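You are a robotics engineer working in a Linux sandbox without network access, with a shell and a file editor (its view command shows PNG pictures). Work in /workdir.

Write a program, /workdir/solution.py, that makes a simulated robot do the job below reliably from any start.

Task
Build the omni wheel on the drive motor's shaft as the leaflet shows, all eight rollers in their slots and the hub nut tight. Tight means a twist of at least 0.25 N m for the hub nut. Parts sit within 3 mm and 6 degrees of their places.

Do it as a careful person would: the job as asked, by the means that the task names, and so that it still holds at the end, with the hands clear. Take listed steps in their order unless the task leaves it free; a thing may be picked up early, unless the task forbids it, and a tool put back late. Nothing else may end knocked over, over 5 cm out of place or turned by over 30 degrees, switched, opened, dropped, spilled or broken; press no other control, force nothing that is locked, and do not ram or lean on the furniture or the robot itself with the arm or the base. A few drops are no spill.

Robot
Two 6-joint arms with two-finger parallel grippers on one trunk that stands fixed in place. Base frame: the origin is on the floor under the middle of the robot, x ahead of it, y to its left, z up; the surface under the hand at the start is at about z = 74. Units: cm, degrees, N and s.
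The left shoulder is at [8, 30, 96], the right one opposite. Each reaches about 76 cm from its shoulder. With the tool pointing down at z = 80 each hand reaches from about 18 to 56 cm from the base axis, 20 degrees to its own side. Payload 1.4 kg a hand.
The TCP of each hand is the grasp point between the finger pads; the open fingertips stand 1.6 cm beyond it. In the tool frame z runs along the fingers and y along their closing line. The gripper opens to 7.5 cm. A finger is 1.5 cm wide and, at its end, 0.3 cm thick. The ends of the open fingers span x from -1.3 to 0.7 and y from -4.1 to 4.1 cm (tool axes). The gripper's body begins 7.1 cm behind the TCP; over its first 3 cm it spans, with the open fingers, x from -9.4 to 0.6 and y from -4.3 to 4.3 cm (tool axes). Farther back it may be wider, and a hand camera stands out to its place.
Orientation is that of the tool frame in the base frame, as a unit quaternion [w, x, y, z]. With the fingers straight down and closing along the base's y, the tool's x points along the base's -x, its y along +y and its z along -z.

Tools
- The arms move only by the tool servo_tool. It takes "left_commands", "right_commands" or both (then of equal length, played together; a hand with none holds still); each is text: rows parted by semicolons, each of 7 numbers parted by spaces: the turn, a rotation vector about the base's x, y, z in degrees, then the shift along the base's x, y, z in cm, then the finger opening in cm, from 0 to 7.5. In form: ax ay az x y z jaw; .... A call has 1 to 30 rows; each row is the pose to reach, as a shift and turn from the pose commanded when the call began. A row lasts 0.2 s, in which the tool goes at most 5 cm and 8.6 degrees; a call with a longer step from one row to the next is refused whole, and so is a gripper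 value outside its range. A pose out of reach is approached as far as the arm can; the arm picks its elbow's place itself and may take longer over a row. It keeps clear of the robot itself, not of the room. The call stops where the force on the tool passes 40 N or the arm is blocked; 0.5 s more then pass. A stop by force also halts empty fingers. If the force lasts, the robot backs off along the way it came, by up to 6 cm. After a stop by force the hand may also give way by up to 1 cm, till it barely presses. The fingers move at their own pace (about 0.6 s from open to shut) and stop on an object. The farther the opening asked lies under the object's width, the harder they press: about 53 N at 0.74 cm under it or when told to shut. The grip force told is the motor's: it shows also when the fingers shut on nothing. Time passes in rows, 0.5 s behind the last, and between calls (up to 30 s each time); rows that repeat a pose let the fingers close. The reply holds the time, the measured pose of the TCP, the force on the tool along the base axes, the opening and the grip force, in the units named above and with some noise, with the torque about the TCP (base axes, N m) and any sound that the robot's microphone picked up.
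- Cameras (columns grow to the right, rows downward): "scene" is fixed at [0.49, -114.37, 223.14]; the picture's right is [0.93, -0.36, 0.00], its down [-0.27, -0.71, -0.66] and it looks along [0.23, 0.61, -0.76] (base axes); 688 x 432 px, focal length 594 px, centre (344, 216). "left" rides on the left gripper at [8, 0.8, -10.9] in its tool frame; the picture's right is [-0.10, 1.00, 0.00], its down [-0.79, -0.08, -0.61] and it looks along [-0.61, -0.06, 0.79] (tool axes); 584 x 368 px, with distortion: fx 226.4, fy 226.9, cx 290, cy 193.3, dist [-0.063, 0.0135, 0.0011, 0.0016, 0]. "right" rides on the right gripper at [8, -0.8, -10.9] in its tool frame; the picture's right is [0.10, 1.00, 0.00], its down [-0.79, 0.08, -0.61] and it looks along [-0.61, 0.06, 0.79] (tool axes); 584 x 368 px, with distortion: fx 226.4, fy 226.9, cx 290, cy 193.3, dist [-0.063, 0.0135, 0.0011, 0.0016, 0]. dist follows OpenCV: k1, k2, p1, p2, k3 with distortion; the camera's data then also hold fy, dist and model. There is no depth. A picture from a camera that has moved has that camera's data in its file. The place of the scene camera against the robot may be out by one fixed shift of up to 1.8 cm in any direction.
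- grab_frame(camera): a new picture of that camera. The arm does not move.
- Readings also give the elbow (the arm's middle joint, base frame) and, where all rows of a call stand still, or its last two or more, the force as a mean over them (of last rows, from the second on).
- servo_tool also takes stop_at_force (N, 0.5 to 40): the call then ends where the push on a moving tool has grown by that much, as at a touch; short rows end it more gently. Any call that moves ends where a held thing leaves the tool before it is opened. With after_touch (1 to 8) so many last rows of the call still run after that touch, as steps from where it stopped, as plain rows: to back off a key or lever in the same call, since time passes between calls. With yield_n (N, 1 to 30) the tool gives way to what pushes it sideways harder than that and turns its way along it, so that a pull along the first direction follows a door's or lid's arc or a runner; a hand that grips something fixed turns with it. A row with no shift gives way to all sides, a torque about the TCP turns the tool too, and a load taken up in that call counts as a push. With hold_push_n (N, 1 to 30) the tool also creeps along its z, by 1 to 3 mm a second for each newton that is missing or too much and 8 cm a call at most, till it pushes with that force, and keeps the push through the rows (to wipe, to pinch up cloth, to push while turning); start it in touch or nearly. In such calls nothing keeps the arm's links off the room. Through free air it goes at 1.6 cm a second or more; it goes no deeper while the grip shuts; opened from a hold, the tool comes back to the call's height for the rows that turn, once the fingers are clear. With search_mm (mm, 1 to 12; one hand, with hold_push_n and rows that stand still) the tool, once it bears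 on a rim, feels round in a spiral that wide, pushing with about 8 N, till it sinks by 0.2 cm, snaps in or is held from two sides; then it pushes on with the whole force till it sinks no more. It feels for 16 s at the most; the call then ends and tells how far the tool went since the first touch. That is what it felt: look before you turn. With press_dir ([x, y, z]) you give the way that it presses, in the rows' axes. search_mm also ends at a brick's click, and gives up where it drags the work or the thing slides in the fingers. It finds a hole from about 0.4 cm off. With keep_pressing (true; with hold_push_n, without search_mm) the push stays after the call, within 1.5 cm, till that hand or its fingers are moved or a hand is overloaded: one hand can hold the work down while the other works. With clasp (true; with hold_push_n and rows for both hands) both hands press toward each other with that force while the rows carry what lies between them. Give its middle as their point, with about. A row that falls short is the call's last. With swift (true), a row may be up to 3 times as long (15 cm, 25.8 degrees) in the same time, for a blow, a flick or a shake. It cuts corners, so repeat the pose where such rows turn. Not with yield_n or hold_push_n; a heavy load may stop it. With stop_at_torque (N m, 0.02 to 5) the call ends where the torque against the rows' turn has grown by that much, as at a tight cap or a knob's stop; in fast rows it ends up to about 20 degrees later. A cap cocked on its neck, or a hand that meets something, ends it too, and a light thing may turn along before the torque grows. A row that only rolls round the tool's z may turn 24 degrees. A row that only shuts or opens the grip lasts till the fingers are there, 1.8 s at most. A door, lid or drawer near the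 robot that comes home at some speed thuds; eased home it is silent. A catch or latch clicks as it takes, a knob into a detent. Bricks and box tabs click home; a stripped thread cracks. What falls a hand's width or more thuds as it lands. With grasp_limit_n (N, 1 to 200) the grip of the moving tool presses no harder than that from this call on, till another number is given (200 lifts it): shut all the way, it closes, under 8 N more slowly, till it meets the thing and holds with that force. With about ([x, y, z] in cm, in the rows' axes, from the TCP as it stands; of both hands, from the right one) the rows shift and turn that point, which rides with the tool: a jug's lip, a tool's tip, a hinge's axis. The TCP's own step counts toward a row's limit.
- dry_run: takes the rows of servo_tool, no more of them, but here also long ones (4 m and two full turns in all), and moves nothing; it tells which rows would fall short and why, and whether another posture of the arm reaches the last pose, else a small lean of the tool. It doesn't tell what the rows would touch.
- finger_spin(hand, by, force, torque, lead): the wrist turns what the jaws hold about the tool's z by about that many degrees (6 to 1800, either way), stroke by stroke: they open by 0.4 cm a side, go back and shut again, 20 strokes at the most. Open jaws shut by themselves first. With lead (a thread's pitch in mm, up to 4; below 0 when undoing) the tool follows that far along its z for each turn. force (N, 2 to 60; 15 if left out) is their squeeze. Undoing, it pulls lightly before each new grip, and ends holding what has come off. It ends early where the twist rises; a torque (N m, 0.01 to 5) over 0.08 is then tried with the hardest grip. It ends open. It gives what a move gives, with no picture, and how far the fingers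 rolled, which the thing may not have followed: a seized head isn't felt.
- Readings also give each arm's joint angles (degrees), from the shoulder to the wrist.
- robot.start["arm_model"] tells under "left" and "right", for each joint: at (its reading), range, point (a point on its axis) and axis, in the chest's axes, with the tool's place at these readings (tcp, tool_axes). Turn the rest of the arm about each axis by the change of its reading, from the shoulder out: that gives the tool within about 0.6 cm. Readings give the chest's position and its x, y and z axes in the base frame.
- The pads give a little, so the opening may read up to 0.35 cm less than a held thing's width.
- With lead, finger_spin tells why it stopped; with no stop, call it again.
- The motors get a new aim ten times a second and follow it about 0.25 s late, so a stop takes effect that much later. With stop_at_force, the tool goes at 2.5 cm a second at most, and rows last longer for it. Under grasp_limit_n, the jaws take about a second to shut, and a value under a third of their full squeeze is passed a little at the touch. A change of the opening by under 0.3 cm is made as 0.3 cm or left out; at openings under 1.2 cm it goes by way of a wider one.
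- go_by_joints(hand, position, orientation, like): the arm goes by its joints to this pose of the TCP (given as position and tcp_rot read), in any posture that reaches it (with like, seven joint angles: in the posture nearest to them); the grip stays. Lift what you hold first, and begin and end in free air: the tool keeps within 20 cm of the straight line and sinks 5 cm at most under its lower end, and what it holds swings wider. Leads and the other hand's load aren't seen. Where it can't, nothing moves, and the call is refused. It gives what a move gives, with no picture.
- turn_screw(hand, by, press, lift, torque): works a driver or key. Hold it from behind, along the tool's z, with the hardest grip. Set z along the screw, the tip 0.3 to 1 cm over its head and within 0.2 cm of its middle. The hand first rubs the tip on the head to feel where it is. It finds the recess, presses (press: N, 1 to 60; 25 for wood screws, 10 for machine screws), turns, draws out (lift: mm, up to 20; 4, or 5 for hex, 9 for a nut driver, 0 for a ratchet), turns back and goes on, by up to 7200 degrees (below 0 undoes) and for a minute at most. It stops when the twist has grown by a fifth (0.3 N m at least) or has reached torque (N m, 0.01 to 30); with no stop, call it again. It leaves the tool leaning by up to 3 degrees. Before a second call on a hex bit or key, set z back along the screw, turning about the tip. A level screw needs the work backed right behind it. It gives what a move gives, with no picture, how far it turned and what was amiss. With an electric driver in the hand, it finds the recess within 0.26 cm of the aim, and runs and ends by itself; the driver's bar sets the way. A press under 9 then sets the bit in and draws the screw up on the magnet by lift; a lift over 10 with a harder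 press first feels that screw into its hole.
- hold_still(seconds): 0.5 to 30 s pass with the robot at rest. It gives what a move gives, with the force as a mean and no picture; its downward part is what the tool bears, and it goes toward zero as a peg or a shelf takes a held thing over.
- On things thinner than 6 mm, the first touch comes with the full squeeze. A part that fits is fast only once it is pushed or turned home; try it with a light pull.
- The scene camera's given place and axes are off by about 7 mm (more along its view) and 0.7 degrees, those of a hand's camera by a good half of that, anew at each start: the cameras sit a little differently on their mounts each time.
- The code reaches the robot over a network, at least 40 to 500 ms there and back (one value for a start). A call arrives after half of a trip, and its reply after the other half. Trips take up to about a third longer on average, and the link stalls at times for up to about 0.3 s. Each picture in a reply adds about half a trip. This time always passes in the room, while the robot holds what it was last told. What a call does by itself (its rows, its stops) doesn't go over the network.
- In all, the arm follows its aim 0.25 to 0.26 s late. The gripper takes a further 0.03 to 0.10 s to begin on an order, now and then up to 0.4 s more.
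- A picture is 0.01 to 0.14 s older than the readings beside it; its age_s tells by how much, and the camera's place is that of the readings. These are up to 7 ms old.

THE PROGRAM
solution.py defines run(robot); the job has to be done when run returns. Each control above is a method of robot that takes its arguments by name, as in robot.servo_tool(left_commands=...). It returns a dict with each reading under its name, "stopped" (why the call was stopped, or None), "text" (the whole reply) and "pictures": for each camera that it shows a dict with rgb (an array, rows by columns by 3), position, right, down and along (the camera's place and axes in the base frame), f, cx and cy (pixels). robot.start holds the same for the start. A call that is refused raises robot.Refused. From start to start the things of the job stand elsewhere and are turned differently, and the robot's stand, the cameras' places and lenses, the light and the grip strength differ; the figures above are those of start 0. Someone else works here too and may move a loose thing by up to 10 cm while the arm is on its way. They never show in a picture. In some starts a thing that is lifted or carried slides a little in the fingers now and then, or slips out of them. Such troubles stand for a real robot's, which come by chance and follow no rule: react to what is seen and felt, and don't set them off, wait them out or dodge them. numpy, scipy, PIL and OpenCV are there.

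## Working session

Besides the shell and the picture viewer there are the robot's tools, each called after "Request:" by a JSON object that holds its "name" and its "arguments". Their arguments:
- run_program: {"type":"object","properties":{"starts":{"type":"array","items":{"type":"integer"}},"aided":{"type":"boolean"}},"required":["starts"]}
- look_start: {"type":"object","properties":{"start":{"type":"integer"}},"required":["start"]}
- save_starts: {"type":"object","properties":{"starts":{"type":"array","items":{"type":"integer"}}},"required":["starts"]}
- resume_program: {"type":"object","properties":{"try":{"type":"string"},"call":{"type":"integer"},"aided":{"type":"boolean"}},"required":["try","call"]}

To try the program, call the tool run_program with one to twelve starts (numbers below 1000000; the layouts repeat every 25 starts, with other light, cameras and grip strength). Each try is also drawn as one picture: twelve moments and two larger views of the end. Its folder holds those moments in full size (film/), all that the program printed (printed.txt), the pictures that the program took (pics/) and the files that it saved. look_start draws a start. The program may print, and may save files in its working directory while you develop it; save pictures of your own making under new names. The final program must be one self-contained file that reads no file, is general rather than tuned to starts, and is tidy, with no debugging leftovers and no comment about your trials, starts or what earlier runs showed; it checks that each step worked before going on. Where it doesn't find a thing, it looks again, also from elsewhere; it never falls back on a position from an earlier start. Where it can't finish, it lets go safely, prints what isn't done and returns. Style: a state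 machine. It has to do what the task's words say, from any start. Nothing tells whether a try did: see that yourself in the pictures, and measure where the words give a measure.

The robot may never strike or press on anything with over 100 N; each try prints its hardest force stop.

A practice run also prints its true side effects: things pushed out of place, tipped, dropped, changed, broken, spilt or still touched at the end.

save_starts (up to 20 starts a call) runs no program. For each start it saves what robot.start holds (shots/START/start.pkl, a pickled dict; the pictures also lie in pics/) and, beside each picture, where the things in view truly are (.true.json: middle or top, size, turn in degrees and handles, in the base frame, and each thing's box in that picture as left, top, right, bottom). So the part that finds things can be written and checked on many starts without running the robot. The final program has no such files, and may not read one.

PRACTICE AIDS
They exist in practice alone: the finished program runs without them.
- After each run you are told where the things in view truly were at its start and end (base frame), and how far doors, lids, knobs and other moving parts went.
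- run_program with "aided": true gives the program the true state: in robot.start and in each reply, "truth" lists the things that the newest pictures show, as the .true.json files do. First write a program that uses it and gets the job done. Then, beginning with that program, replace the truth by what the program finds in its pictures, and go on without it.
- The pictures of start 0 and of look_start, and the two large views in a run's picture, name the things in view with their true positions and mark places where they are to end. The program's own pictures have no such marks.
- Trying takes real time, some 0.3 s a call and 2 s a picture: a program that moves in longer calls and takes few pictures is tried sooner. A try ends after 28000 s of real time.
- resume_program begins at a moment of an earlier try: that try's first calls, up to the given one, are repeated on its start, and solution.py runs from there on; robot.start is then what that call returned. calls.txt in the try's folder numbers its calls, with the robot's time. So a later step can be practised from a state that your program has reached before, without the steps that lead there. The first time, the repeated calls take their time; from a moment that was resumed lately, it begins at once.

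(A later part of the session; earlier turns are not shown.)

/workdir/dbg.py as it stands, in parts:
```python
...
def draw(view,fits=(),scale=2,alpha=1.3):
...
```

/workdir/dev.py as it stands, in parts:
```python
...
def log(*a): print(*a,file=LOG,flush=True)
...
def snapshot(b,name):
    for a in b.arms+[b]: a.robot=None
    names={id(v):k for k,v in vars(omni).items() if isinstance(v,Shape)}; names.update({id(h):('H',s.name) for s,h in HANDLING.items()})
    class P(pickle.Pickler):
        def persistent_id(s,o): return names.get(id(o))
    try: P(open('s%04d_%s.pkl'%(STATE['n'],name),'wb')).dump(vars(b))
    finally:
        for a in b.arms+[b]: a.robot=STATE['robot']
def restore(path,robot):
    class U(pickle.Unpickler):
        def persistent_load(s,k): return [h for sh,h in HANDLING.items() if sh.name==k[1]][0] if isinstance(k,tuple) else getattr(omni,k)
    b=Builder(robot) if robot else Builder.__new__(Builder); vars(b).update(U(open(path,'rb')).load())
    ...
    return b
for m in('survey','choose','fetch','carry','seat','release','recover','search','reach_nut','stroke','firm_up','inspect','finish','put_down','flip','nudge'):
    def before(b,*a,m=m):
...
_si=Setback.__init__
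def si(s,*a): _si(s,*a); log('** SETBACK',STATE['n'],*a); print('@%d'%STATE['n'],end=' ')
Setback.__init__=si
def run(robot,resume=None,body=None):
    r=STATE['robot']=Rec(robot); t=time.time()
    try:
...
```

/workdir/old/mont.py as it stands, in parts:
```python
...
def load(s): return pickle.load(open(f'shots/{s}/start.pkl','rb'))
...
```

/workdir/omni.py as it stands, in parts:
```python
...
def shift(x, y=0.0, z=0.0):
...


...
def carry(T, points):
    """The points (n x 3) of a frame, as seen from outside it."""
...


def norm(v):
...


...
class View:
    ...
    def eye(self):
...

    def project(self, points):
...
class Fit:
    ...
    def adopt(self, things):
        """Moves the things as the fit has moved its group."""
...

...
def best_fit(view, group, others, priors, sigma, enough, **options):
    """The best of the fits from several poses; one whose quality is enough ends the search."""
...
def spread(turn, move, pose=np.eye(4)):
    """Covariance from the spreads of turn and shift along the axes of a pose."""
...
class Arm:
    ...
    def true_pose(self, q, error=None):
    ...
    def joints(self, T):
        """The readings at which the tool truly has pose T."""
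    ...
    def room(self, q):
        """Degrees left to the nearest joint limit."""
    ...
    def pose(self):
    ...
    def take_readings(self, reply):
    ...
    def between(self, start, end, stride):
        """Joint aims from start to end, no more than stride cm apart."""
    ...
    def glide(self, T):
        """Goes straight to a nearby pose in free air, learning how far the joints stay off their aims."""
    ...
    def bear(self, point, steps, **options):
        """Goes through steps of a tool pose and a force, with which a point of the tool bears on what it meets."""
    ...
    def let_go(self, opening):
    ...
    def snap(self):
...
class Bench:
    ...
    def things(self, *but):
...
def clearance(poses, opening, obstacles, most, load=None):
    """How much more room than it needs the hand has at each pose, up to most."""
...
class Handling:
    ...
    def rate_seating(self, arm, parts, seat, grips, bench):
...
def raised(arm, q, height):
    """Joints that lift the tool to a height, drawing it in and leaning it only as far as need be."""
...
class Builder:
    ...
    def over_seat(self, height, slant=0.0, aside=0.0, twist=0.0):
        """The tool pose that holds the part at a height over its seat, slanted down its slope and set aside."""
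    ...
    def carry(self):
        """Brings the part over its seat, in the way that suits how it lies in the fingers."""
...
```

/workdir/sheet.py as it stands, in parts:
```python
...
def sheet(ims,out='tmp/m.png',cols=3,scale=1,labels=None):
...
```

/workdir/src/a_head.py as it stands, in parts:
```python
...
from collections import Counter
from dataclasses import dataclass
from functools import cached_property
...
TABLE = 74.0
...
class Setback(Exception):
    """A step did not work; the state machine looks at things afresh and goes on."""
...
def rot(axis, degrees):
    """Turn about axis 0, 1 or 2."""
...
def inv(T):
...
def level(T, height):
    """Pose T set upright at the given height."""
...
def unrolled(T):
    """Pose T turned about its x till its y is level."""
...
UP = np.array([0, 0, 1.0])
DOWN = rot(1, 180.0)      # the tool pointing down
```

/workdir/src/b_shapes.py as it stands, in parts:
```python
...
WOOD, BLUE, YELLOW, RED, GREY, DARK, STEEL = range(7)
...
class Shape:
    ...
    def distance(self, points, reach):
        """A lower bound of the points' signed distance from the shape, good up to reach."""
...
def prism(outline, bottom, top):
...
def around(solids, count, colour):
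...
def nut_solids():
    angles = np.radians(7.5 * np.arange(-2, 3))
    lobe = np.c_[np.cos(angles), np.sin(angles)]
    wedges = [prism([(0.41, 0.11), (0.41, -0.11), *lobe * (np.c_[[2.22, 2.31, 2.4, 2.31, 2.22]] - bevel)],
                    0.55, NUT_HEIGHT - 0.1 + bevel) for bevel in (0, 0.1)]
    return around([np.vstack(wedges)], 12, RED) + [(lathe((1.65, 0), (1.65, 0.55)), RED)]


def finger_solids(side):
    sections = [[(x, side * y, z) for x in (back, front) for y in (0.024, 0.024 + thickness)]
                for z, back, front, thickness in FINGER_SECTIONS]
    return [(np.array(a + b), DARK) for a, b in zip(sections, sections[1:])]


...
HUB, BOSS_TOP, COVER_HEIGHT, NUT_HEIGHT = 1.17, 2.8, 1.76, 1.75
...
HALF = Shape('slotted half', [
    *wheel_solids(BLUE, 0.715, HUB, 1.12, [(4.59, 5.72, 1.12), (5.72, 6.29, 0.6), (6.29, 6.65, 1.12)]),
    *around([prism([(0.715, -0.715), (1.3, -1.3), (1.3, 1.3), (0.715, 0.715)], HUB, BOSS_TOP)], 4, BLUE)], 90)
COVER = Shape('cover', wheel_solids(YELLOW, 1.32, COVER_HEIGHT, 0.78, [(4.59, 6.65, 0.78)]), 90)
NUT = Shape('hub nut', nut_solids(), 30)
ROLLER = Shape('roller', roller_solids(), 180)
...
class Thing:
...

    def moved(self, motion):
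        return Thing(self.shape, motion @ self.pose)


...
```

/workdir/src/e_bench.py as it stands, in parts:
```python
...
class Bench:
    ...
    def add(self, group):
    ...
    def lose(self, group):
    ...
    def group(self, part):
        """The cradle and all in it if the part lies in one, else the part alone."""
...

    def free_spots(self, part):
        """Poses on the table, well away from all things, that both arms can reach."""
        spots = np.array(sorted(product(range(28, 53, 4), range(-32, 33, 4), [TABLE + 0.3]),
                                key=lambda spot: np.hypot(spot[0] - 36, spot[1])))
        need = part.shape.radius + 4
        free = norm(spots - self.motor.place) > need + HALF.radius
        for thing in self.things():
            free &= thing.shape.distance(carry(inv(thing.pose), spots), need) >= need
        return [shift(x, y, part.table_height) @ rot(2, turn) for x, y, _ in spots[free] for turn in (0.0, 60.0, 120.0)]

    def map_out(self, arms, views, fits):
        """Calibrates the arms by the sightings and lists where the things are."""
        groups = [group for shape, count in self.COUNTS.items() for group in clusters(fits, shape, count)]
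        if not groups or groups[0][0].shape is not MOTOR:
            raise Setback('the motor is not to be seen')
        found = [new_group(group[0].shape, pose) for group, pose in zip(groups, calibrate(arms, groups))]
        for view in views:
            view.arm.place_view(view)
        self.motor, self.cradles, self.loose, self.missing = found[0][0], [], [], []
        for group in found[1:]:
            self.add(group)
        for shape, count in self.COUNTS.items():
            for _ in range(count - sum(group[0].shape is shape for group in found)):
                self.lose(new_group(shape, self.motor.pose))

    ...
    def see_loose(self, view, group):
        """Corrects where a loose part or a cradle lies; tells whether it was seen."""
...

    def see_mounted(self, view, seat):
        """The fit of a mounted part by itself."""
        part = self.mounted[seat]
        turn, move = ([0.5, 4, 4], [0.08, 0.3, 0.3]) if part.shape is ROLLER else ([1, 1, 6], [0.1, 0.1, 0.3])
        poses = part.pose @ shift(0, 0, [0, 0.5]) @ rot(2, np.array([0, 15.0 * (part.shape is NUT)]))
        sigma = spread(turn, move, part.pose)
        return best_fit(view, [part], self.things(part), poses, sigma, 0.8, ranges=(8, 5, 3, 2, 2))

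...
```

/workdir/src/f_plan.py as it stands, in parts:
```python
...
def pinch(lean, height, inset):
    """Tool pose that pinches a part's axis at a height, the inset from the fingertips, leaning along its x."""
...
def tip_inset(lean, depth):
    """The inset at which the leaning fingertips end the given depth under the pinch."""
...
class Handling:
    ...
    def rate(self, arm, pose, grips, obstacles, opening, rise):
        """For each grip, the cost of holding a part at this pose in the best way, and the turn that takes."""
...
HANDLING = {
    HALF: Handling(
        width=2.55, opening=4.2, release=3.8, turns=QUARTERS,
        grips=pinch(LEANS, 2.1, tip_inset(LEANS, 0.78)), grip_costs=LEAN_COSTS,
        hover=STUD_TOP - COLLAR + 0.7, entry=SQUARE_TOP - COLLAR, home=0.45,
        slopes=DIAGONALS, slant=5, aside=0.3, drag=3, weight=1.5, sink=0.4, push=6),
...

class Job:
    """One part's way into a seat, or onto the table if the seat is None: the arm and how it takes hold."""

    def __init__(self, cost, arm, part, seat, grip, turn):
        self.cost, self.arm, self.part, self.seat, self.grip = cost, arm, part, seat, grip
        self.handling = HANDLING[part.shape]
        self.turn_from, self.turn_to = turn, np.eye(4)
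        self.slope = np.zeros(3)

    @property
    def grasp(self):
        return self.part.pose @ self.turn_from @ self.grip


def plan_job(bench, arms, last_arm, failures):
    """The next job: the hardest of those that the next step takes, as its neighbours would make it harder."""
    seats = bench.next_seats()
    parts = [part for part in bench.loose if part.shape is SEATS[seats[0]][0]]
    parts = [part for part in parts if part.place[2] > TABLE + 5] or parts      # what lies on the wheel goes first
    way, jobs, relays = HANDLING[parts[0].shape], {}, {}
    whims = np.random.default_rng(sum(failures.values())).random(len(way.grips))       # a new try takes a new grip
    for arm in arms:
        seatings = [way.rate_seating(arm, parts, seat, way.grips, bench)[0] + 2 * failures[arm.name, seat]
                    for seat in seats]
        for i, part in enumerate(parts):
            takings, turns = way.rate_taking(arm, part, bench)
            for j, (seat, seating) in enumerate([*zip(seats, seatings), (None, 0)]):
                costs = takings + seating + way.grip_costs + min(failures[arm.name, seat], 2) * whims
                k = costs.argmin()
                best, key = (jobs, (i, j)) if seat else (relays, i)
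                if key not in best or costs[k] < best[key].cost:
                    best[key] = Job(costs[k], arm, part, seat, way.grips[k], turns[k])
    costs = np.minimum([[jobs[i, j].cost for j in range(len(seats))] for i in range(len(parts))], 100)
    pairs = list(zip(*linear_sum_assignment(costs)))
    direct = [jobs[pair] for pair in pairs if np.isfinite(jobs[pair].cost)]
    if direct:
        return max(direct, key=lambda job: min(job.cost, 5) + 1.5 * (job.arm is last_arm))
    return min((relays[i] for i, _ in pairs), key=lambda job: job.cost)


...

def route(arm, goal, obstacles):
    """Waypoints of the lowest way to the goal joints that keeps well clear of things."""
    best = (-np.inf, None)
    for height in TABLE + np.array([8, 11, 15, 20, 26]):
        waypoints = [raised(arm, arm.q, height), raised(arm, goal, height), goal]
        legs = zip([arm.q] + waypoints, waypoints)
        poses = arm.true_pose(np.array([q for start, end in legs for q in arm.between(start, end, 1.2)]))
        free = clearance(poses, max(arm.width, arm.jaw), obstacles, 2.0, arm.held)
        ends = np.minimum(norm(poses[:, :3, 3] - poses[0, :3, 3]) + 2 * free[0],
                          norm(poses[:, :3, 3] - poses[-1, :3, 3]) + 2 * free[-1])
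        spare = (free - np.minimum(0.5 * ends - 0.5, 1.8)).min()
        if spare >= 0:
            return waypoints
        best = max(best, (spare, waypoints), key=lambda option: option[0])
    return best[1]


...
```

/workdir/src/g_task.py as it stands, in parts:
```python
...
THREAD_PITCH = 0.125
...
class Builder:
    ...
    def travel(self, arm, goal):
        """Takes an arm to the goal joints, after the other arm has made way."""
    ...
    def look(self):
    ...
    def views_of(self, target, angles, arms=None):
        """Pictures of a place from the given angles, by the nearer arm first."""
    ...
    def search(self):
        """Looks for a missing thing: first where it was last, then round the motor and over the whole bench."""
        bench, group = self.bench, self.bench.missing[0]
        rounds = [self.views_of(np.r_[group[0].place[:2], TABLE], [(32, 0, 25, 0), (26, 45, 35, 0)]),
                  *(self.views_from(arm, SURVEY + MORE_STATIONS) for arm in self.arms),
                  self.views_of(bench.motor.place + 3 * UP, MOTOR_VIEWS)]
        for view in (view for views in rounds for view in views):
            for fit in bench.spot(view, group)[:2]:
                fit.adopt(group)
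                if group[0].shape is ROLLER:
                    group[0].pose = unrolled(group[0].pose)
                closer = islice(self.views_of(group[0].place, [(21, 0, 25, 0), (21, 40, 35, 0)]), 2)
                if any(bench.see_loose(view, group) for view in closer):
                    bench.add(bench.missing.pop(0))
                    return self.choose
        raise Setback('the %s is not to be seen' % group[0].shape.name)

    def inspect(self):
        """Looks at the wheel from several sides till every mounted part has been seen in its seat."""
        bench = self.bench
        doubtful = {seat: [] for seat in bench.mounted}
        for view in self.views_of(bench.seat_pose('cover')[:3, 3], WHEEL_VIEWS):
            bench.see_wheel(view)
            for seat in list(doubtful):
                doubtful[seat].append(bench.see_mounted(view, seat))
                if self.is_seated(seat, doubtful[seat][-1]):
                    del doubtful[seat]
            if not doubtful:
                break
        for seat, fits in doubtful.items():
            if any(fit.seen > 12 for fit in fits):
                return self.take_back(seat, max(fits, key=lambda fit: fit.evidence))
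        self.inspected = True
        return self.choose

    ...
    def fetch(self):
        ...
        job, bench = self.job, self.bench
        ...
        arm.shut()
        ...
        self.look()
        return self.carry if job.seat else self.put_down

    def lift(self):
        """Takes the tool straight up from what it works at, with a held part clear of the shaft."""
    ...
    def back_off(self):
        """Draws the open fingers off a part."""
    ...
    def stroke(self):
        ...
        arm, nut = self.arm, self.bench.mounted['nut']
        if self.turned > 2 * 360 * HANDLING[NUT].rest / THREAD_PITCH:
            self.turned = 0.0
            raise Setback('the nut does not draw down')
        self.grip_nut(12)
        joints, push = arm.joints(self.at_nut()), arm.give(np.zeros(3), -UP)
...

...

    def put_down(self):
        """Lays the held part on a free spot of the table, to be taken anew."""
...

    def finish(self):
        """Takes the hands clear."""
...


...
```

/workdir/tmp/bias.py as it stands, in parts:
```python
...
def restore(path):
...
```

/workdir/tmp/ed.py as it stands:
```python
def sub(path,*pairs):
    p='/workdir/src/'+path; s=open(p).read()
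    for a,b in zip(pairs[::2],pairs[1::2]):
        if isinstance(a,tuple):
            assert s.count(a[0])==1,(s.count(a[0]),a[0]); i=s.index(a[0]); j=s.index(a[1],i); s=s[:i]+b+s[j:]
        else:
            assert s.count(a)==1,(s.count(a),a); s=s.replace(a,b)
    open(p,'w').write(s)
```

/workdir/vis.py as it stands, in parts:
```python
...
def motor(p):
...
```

```bash
cd /workdir; cat > tmp/rt.py <<'E'
from bias import *
for p in sorted(glob.glob('/workdir/runs/037_start0/s0*carry.pkl')+glob.glob('/workdir/runs/035_start2[02]/s0*carry.pkl')):
    b=restore(p); job,bench=b.job,b.bench; arm,way=job.arm,job.handling
    if job.part.shape is ROLLER: continue
    (cost,),(job.turn_to,)=way.rate_seating(arm,[job.part],job.seat,inv(job.part.grip)[None],bench)
    above=b.over_seat(way.hover); goal=raised(arm,arm.joints(above),above[2,3]+1); s=''
    for height in TABLE+np.array([8,11,15,17,20,26]):
        waypoints=[raised(arm,arm.q,height),raised(arm,goal,height),goal]
        legs=zip([arm.q]+waypoints,waypoints)
        poses=arm.true_pose(np.array([q for start,end in legs for q in arm.between(start,end,1.2)]))
        free=clearance(poses,max(arm.width,arm.jaw),bench.things(),2.0,arm.held)
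        ends=np.minimum(norm(poses[:,:3,3]-poses[0,:3,3])+2*free[0],norm(poses[:,:3,3]-poses[-1,:3,3])+2*free[-1])
        sp=free-np.minimum(.5*ends-.5,1.8); s+=' %.2f@%d/%d'%(sp.min(),sp.argmin(),len(sp))
    print(p[-26:],job.part.shape.name[-5:],'%.1f'%above[2,3],free[[0,-1]],s)
E
cd tmp; python3 rt.py
cat > sd.py <<'E'
from bias import *
def views(run,snap,ns):
    C=pickle.load(open(run+'/calls.pkl','rb')); b=restore(run+'/'+snap)
    for n in ns:
        arm=b.arms[C[n][1]['camera']=='right']; arm.held=None; arm.take_readings(C[n-1][2])
        class G:
            def grab_frame(camera,out=C[n][2]): return out
        arm.robot=G; yield b,n,arm.snap()
ims=[]
for run,snap,ns,shape in[('037_start0','s0545_choose.pkl',(543,545),NUT),('037_start0','s0527_choose.pkl',(525,527),NUT),('037_start5','s0076_choose.pkl',(74,76),HALF),('037_start5','s0056_choose.pkl',(54,56),HALF),('037_start0','s0448_choose.pkl',(446,448),COVER),('037_start1','s0528_choose.pkl',(526,528),NUT),('035_start20','s0343_choose.pkl',(341,343),NUT)]:
  try:
    for b,n,v in views('/workdir/runs/'+run,snap,ns):
        part=[p for p in b.bench.loose if p.shape is shape][0]; s=''
        for over in(0,1):
            P=part.pose@(shift(0,0,shape.high[2])@rot(0,180.) if over else np.eye(4))
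            f=best_fit(v,[part],b.bench.things(part),shift(0,0,[0,.7,-.7])@P,spread([1,1,6],[.6,.6,.6]),1)
            found=0
            s+='  %s q%.2f n%.0f e%.1f b%.2f'%(over,f.quality,f.seen,f.evidence,f.bias)+str(gap(f.pose,P)[3:])
            if n==ns[1]:
                u=(v.project(part.place)*3).astype(int); ims.append(np.pad(draw(v,[f],3,1.6),((200,200),(200,200),(0,0)))[u[1]+50:u[1]+350,u[0]+50:u[0]+350])
        print(run,n,shape.name,s)
  except FileNotFoundError as e: print(e)
sheet(ims[:8],out='/workdir/tmp/m.png',cols=4,scale=1)
E
python3 sd.py
```

```text
35_start20/s0049_carry.pkl  half 90.4 [2.  1.7]  -1.36@19/29 -0.94@23/32 -0.20@30/36 0.05@34/38 0.20@1/43 0.20@1/54
35_start20/s0305_carry.pkl cover 90.7 [2. 2.]  -2.86@7/19 -1.86@6/21 -1.15@5/23 -1.17@4/25 -1.35@5/29 -1.28@5/39
35_start20/s0335_carry.pkl b nut 90.4 [2. 2.]  0.20@1/47 0.20@1/50 0.20@1/53 0.20@1/55 0.20@1/59 0.20@1/68
35_start20/s0351_carry.pkl b nut 90.5 [2. 2.]  0.20@1/45 0.20@1/47 0.20@1/50 0.20@1/52 0.20@1/56 0.20@1/65
35_start22/s0050_carry.pkl  half 90.4 [2.  1.7]  -1.96@14/22 -1.84@16/23 -1.04@17/25 -0.22@19/27 0.20@1/31 0.20@1/40
35_start22/s0336_carry.pkl cover 90.6 [2. 2.]  -2.75@6/18 -2.45@6/20 -1.80@4/22 -1.76@5/23 -1.81@4/28 -1.77@5/38
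35_start22/s0366_carry.pkl b nut 90.3 [2. 2.]  0.20@1/41 0.20@1/43 0.20@1/48 0.20@1/51 0.20@1/55 0.20@1/64
037_start0/s0049_carry.pkl  half 90.4 [2.  1.7]  -1.32@18/23 -0.97@19/24 -0.30@21/26 -0.03@24/27 0.20@1/32 0.20@1/41
037_start0/s0070_carry.pkl  half 90.4 [2.  1.7]  -2.06@11/20 -1.88@13/22 -0.43@15/23 -0.03@21/24 0.20@1/29 0.20@1/38
037_start0/s0086_carry.pkl  half 90.4 [1.36 1.7 ]  -2.21@9/32 -2.01@14/34 -1.47@18/38 -0.46@2/40 -0.58@2/44 -0.84@3/55
037_start0/s0440_carry.pkl cover 90.4 [2. 2.]  -2.87@6/21 -1.71@15/23 -0.38@16/25 0.20@1/26 0.20@1/31 0.20@1/42
037_start0/s0461_carry.pkl cover 90.3 [2. 2.]  -2.85@6/21 -1.80@14/23 -0.48@16/25 0.20@1/26 0.20@1/31 0.20@1/41
037_start0/s0482_carry.pkl cover 90.4 [2. 2.]  -2.82@7/20 -1.85@8/22 -0.45@16/24 0.17@5/26 0.16@5/31 0.20@1/42
037_start0/s0519_carry.pkl b nut 90.6 [2. 2.]  -1.88@18/43 -0.90@17/46 0.03@41/49 0.20@1/50 0.20@1/53 0.20@1/63
037_start0/s0537_carry.pkl b nut 90.8 [0.95 2.  ]  -3.01@20/46 -1.91@12/48 -1.61@4/52 -1.55@5/53 -1.57@4/57 -1.55@4/66
037_start0/s0554_carry.pkl b nut 90.7 [2. 2.]  -1.38@11/22 -0.22@18/23 0.20@1/26 0.20@1/28 0.20@1/31 0.20@1/42
037_start0/s0596_carry.pkl b nut 90.5 [1.71 2.  ]  0.50@0/4 0.50@0/4 0.50@0/4 0.48@1/4 0.20@2/9 0.20@2/19
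037_start0 543 hub nut   0 q1.00 n37 e25.7 b-0.41[0.37 0.32 0.13]  1 q0.98 n31 e22.9 b0.17[ 0.91  0.08 -0.49]
037_start0 545 hub nut   0 q1.00 n49 e32.8 b-0.01[ 0.1  -0.01 -0.25]  1 q0.99 n48 e31.4 b0.43[ 0.28  0.01 -0.11]
037_start0 525 hub nut   0 q1.00 n33 e25.0 b-0.17[0.18 0.2  0.14]  1 q1.00 n30 e13.2 b0.32[ 0.64  0.22 -0.31]
037_start0 527 hub nut   0 q1.00 n42 e31.6 b0.07[-0.14 -0.15  0.18]  1 q1.00 n38 e11.8 b0.46[0.13 0.14 0.28]
037_start5 74 slotted half   0 q0.89 n224 e92.7 b0.11[0.53 0.1  0.09]  1 q0.95 n230 e166.6 b0.11[ 0.5   0.08 -1.55]
037_start5 76 slotted half   0 q0.82 n310 e122.3 b0.10[-0. -0.  0.]  1 q0.89 n314 e216.2 b0.09[-0.02  0.   -1.66]
037_start5 54 slotted half   0 q0.84 n203 e157.2 b-0.01[ 0.35 -0.1   0.17]  1 q0.83 n205 e113.5 b-0.02[ 0.33 -0.1  -1.52]
037_start5 56 slotted half   0 q0.89 n300 e265.6 b0.05[-0. -0.  0.]  1 q0.85 n303 e177.2 b0.05[-0.01 -0.01 -1.68]
[Errno 2] No such file or directory: '/workdir/runs/037_start0/s0448_choose.pkl'
037_start1 526 hub nut   0 q1.00 n39 e27.0 b0.16[ 0.8   0.07 -0.47]  1 q0.99 n32 e13.6 b-0.43[0.16 0.06 0.84]
037_start1 528 hub nut   0 q1.00 n56 e40.7 b-0.03[ 0.07  0.02 -0.13]  1 q1.00 n46 e23.7 b-0.47[-0.07 -0.03  0.52]
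035_start20 341 hub nut   0 q1.00 n38 e28.7 b-0.04[ 0.55 -0.12  0.24]  1 q1.00 n37 e16.9 b0.45[ 0.82 -0.17 -0.05]
035_start20 343 hub nut   0 q0.98 n52 e46.2 b-0.07[-0.11 -0.03  0.2 ]  1 q0.98 n52 e25.7 b-0.19[-0.11 -0.04  0.68]
```

View /workdir/tmp/m.png

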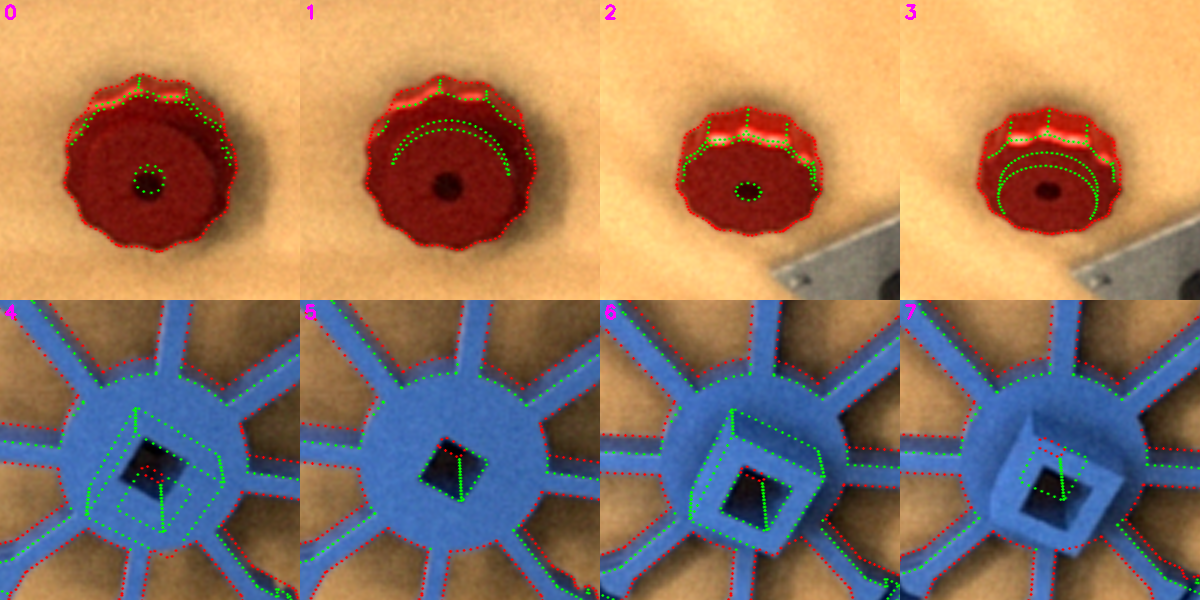

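```bash
cd /workdir; cp -r src old/src_037; cat > tmp/e1.py <<'E'
from ed import sub
sub('a_head.py',"""DOWN = rot(1, 180.0)      # the tool pointing down""","""DOWN = rot(1, 180.0)      # the tool pointing down
OVER = rot(0, 180.0)      # a part upside down""")
sub('b_shapes.py',("    lobe = np.c_[np.cos","def finger_solids"),"""    lobe, hole = np.c_[np.cos(angles), np.sin(angles)], [(0.41, 0.11), (0.41, -0.11)]
    rim = [prism([*hole, *lobe * (np.c_[[2.22, 2.31, 2.4, 2.31, 2.22]] - bevel)], 0.55, NUT_HEIGHT - 0.1 + bevel)
           for bevel in (0, 0.1)]
    return around([np.vstack(rim), prism([*hole, *lobe[::2] * 1.65], 0, 0.55)], 12, RED)


""",
"""    def moved(self, motion):""","""    @property
    def overturned(self):
        return self.pose[2, 2] < 0

    def moved(self, motion):""")
sub('e_bench.py',"""    def see_mounted(self""","""    def see_side(self, view, part):
        \"\"\"Tells by a found part's inner edges which side of it is up.\"\"\"
        shape = part.shape
        rim = shape.middles[norm(shape.middles[:, :2]).argmax(), 2]
        poses = [part.pose, part.pose @ shift(0, 0, 2 * rim) @ OVER][::-1 if part.overturned else 1]
        turns = rot(2, np.array([0, shape.period / 2]))
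        up, over = (best_fit(view, [part], self.things(part), pose @ turns, spread(3, 0.5), 1) for pose in poses)
        (over if over.evidence > 0.9 * up.evidence else up).adopt([part])

    def see_mounted(self""",
("    def free_spots(self","    def map_out("),'''    def free_spots(self, radius):
        """Places on the table, well away from all things, that both arms can reach."""
        spots = np.array(sorted(product(range(28, 53, 4), range(-32, 33, 4), [TABLE + 0.3]),
                                key=lambda spot: np.hypot(spot[0] - 36, spot[1])))
        need = radius + 4
        free = norm(spots - self.motor.place) > need + HALF.radius
        for thing in self.things():
            free &= thing.shape.distance(carry(inv(thing.pose), spots), need) >= need
        return spots[free, :2]

''')
sub('f_plan.py',"""

class Job:""","""
STEEP = np.array([40.0, 45.0, 50.0])     # an overturned part is taken at a steep lean, to leave room for turning it
BY_A_SPOKE = dict(
    width=0.6, opening=2.2, release=3.2, turns=rot(2, 45.0 * np.arange(8)), grip_costs=(50 - STEEP) / 5,
    grips=rot(2, 202.5) @ shift(-4.0) @ OVER @ pinch(STEEP, -0.4, tip_inset(STEEP, 0.95)))
OVERTURNED = {
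    HALF: replace(HANDLING[HALF], **BY_A_SPOKE),
    COVER: replace(HANDLING[COVER], **BY_A_SPOKE),
    NUT: replace(HANDLING[NUT], grips=OVER @ pinch(STEEP, -0.8, tip_inset(STEEP, 0.75)), grip_costs=(50 - STEEP) / 5),
}


def handling(part):
    return (OVERTURNED if part.overturned else HANDLING)[part.shape]


class Job:""",
"self.handling = HANDLING[part.shape]","self.handling = handling(part)",
"way, jobs, relays = HANDLING[parts[0].shape], {}, {}","way, jobs, relays = handling(parts[0]), {}, {}",
("def route(arm","        poses = arm.true_pose(np.array([q for"),'''def route(arm, goal, obstacles):
    """Waypoints of the lowest way to the goal joints that keeps well clear of things, if need be after a sidestep."""
    best = (-np.inf, None)
    sidesteps = arm.joints(shift(*carry(rot(2, 45.0 * np.arange(8)), [4, 0, 1]).T) @ arm.pose)
    starts = [arm.q, *sidesteps[arm.room(sidesteps) > 0]]
    for start, height in product(starts, TABLE + np.array([8, 11, 15, 17.5, 20] + [26] * (not arm.held))):
        waypoints = [start, raised(arm, start, height), raised(arm, goal, height), goal]
        legs = zip([arm.q] + waypoints, waypoints)
''',
"np.array([q for start, end in legs for q in arm.between(start, end, 1.2)])","np.array([q for leg in legs for q in arm.between(*leg, 1.2)])",
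"""        best = max(best, (spare, waypoints), key=lambda option: option[0])
""","""        if spare > best[0] + 0.15:
            best = (spare, waypoints)
""")
sub('a_head.py',"import dataclass","import dataclass, replace")
sub('g_task.py',
("                fit.adopt(group)\n                if group[0].shape is ROLLER","    def inspect(self)"),'''                fit.adopt(group)
                if self.confirm(group):
                    bench.add(bench.missing.pop(0))
                    return self.choose
        raise Setback('the %s is not to be seen' % group[0].shape.name)

    def confirm(self, group):
        """Takes a closer look at what seems to be a missing thing; tells whether it is."""
        first = group[0]
        if first.shape is ROLLER:
            first.pose = unrolled(first.pose)
        for view in islice(self.views_of(first.place, [(21, 0, 30, 0), (21, 40, 35, 0)]), 2):
            if self.bench.see_loose(view, group):
                if first.shape in OVERTURNED:
                    self.bench.see_side(view, first)
                return True
        return False

''',
"        return self.carry if job.seat else self.put_down","        return self.carry if job.seat else self.tip_over if part.overturned else self.put_down",
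"""        if self.turned > 2 * 360 * HANDLING[NUT].rest / THREAD_PITCH:
            self.turned = 0.0
            raise Setback('the nut does not draw down')
""","""        if self.turned > 3 * 360 * HANDLING[NUT].rest / THREAD_PITCH:
            print('The nut does not draw down.')
            self.back_off()
            return self.finish
""",
("    def put_down(self)","    def finish(self)"),'''    def bring_over(self, poses):
        """Carries the held part over the first pose that the arm can give it; returns the tool pose for that."""
        arm, part, way = self.arm, self.arm.held, self.job.handling
        for pose in poses:
            (cost,), (turn,) = way.rate(arm, pose, inv(part.grip)[None], self.bench.things(), way.opening, 2.5)
            if cost < 5:
                tool = pose @ turn @ inv(part.grip)
                self.travel(arm, arm.joints(shift(0, 0, 2.5) @ tool))
                return tool
        raise Setback('there is no place to put the %s' % part.shape.name)

    def put_down(self):
        """Lays the held part on a free spot of the table, to be taken anew."""
        arm, part, bench = self.arm, self.arm.held, self.bench
        self.look()
        lying = shift(0, 0, part.shape.high[2]) @ OVER if part.overturned else np.eye(4)
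        tool = self.bring_over(shift(*spot, part.table_height) @ rot(2, turn) @ lying
                               for spot in bench.free_spots(part.shape.radius) for turn in (0.0, 60.0, 120.0))
        arm.bear(part.grip[:3, 3], [(shift(0, 0, -0.7) @ tool, -UP)], stop_at_force=10)
        arm.let_go(self.job.handling.opening)
        part.pose = level(part.pose, part.table_height) @ lying
        self.back_off()
        if not bench.see_loose(self.look(), [part]):
            bench.lose([part])
        return self.choose

    def tip_over(self):
        """Stands an overturned part on its rim, well past upright, and lets it tip onto its right side."""
        arm, part, bench = self.arm, self.arm.held, self.bench
        rim, spots = part.shape.high[0], bench.free_spots(part.shape.radius + 2)
        options = product((0.5, 2.0, 3.5), (50.0, 58.0, 66.0), spots[:20], np.arange(0.0, 360, 30))
        arm.glide(self.bring_over(shift(*spot, TABLE + drop) @ rot(2, turn) @ rot(1, slant) @ shift(-rim)
                                  for drop, slant, spot, turn in options))
        arm.let_go(self.job.handling.release)
        part.pose = level(part.pose, part.table_height)
        bench.lose([part])
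        self.lift()
        return self.choose

''')
E
cd tmp && python3 e1.py; cd ..; ./build.sh
python3 - <<'E'
s=open('/workdir/dev.py').read()
s=s.replace("names.update({id(h):('H',s.name) for s,h in HANDLING.items()})","names.update({id(h):('H',s.name) for s,h in HANDLING.items()}); names.update({id(h):('O',s.name) for s,h in OVERTURNED.items()})")
s=s.replace("for sh,h in HANDLING.items() if sh.name==k[1]","for sh,h in (HANDLING if k[0]=='H' else OVERTURNED).items() if sh.name==k[1]")
s=s.replace("'flip','nudge'","'tip_over','rake'")
s=s.replace("def si(s,*a): _si(s,*a); log('** SETBACK',STATE['n'],*a); print('@%d'%STATE['n'],end=' ')","""SEEN=[]
def si(s,*a):
    _si(s,*a); log('** SETBACK',STATE['n'],*a); print('@%d'%STATE['n'],end=' '); SEEN.append(a)
    if SEEN[-4:]==[a]*4 and 'slipped' not in a[0]: raise RuntimeError('repeats')""")
open('/workdir/dev.py','w').write(s)
s=open('/workdir/tmp/bias.py').read()
s=s.replace("for sh,h in HANDLING.items() if sh.name==k[1]","for sh,h in (HANDLING if k[0]=='H' else OVERTURNED).items() if sh.name==k[1]")
open('/workdir/tmp/bias.py','w').write(s)
E
cd tmp; sed -i "s/'s0448_choose.pkl',(446,448)/'s0449_choose.pkl',(447,449)/" sd.py; ls ../runs/037_start0/s04*choose* | xargs -n1 basename; python3 sd.py
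```

```text
s0417_choose.pkl
s0419_choose.pkl
s0424_choose.pkl
s0444_choose.pkl
s0449_choose.pkl
s0465_choose.pkl
s0470_choose.pkl
037_start0 543 hub nut   0 q1.00 n37 e26.0 b-0.40[0.37 0.32 0.12]  1 q0.99 n31 e27.2 b0.20[ 0.93  0.08 -0.52]
037_start0 545 hub nut   0 q1.00 n49 e32.3 b0.00[ 0.1  -0.01 -0.26]  1 q1.00 n48 e38.9 b0.42[ 0.28 -0.01 -0.1 ]
037_start0 525 hub nut   0 q1.00 n33 e25.0 b-0.18[0.18 0.2  0.15]  1 q1.00 n30 e12.5 b0.33[ 0.65  0.22 -0.36]
037_start0 527 hub nut   0 q1.00 n42 e31.6 b0.07[-0.14 -0.15  0.18]  1 q1.00 n38 e9.5 b0.45[0.12 0.13 0.29]
037_start5 74 slotted half   0 q0.89 n224 e92.7 b0.11[0.53 0.1  0.09]  1 q0.95 n230 e166.6 b0.11[ 0.5   0.08 -1.55]
037_start5 76 slotted half   0 q0.82 n310 e122.3 b0.10[-0. -0.  0.]  1 q0.89 n314 e216.2 b0.09[-0.02  0.   -1.66]
037_start5 54 slotted half   0 q0.84 n203 e157.2 b-0.01[ 0.35 -0.1   0.17]  1 q0.83 n205 e113.5 b-0.02[ 0.33 -0.1  -1.52]
037_start5 56 slotted half   0 q0.89 n300 e265.6 b0.05[-0. -0.  0.]  1 q0.85 n303 e177.2 b0.05[-0.01 -0.01 -1.68]
037_start0 447 cover   0 q0.94 n202 e146.8 b-0.10[0.39 0.19 0.03]  1 q0.81 n204 e108.5 b-0.09[ 0.38  0.18 -0.94]
037_start0 449 cover   0 q0.91 n315 e221.0 b0.07[-0.01 -0.    0.01]  1 q0.76 n320 e148.8 b0.06[-0.02 -0.   -0.96]
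037_start1 526 hub nut   0 q1.00 n39 e27.0 b0.16[ 0.8   0.07 -0.47]  1 q0.99 n32 e13.0 b-0.41[0.17 0.05 0.82]
037_start1 528 hub nut   0 q1.00 n56 e40.7 b-0.03[ 0.07  0.02 -0.13]  1 q1.00 n46 e21.3 b-0.44[-0.06 -0.02  0.5 ]
035_start20 341 hub nut   0 q0.99 n39 e27.5 b-0.03[ 0.56 -0.12  0.22]  1 q0.97 n38 e15.8 b0.46[ 0.82 -0.17 -0.09]
035_start20 343 hub nut   0 q0.98 n52 e46.5 b-0.07[-0.1  -0.03  0.2 ]  1 q0.98 n52 e25.4 b-0.08[-0.09 -0.03  0.6 ]
```

```bash
cd /workdir; ls; cat build.sh; wc -l src/*.py omni.py; cat solution.py; df -h . | tail -1
```

```text
__pycache__
build.sh
dbg.py
dev.py
dev_solution.py
kin.py
old
omni.py
pics
runs
sheet.py
shots
solution.py
src
start0
tmp
v0000.jpg
vis.py
#!/bin/sh
cd /workdir && cat src/*.py > omni.py
   108 src/a_head.py
   183 src/b_shapes.py
   242 src/c_view.py
   243 src/d_arm.py
   225 src/e_bench.py
   260 src/f_plan.py
   475 src/g_task.py
  1736 omni.py
  3472 total
import sys
sys.path.insert(0,'/workdir')
import dev
def run(robot):
    dev.drops(lambda name,n,rng: n<2 and rng.random()<(0.4 if name=='roller' else 0.8), int(abs(robot.start['left_position'][0])*100))
    dev.run(robot)
/dev/vda        252G  6.0G   76G   8% /
```

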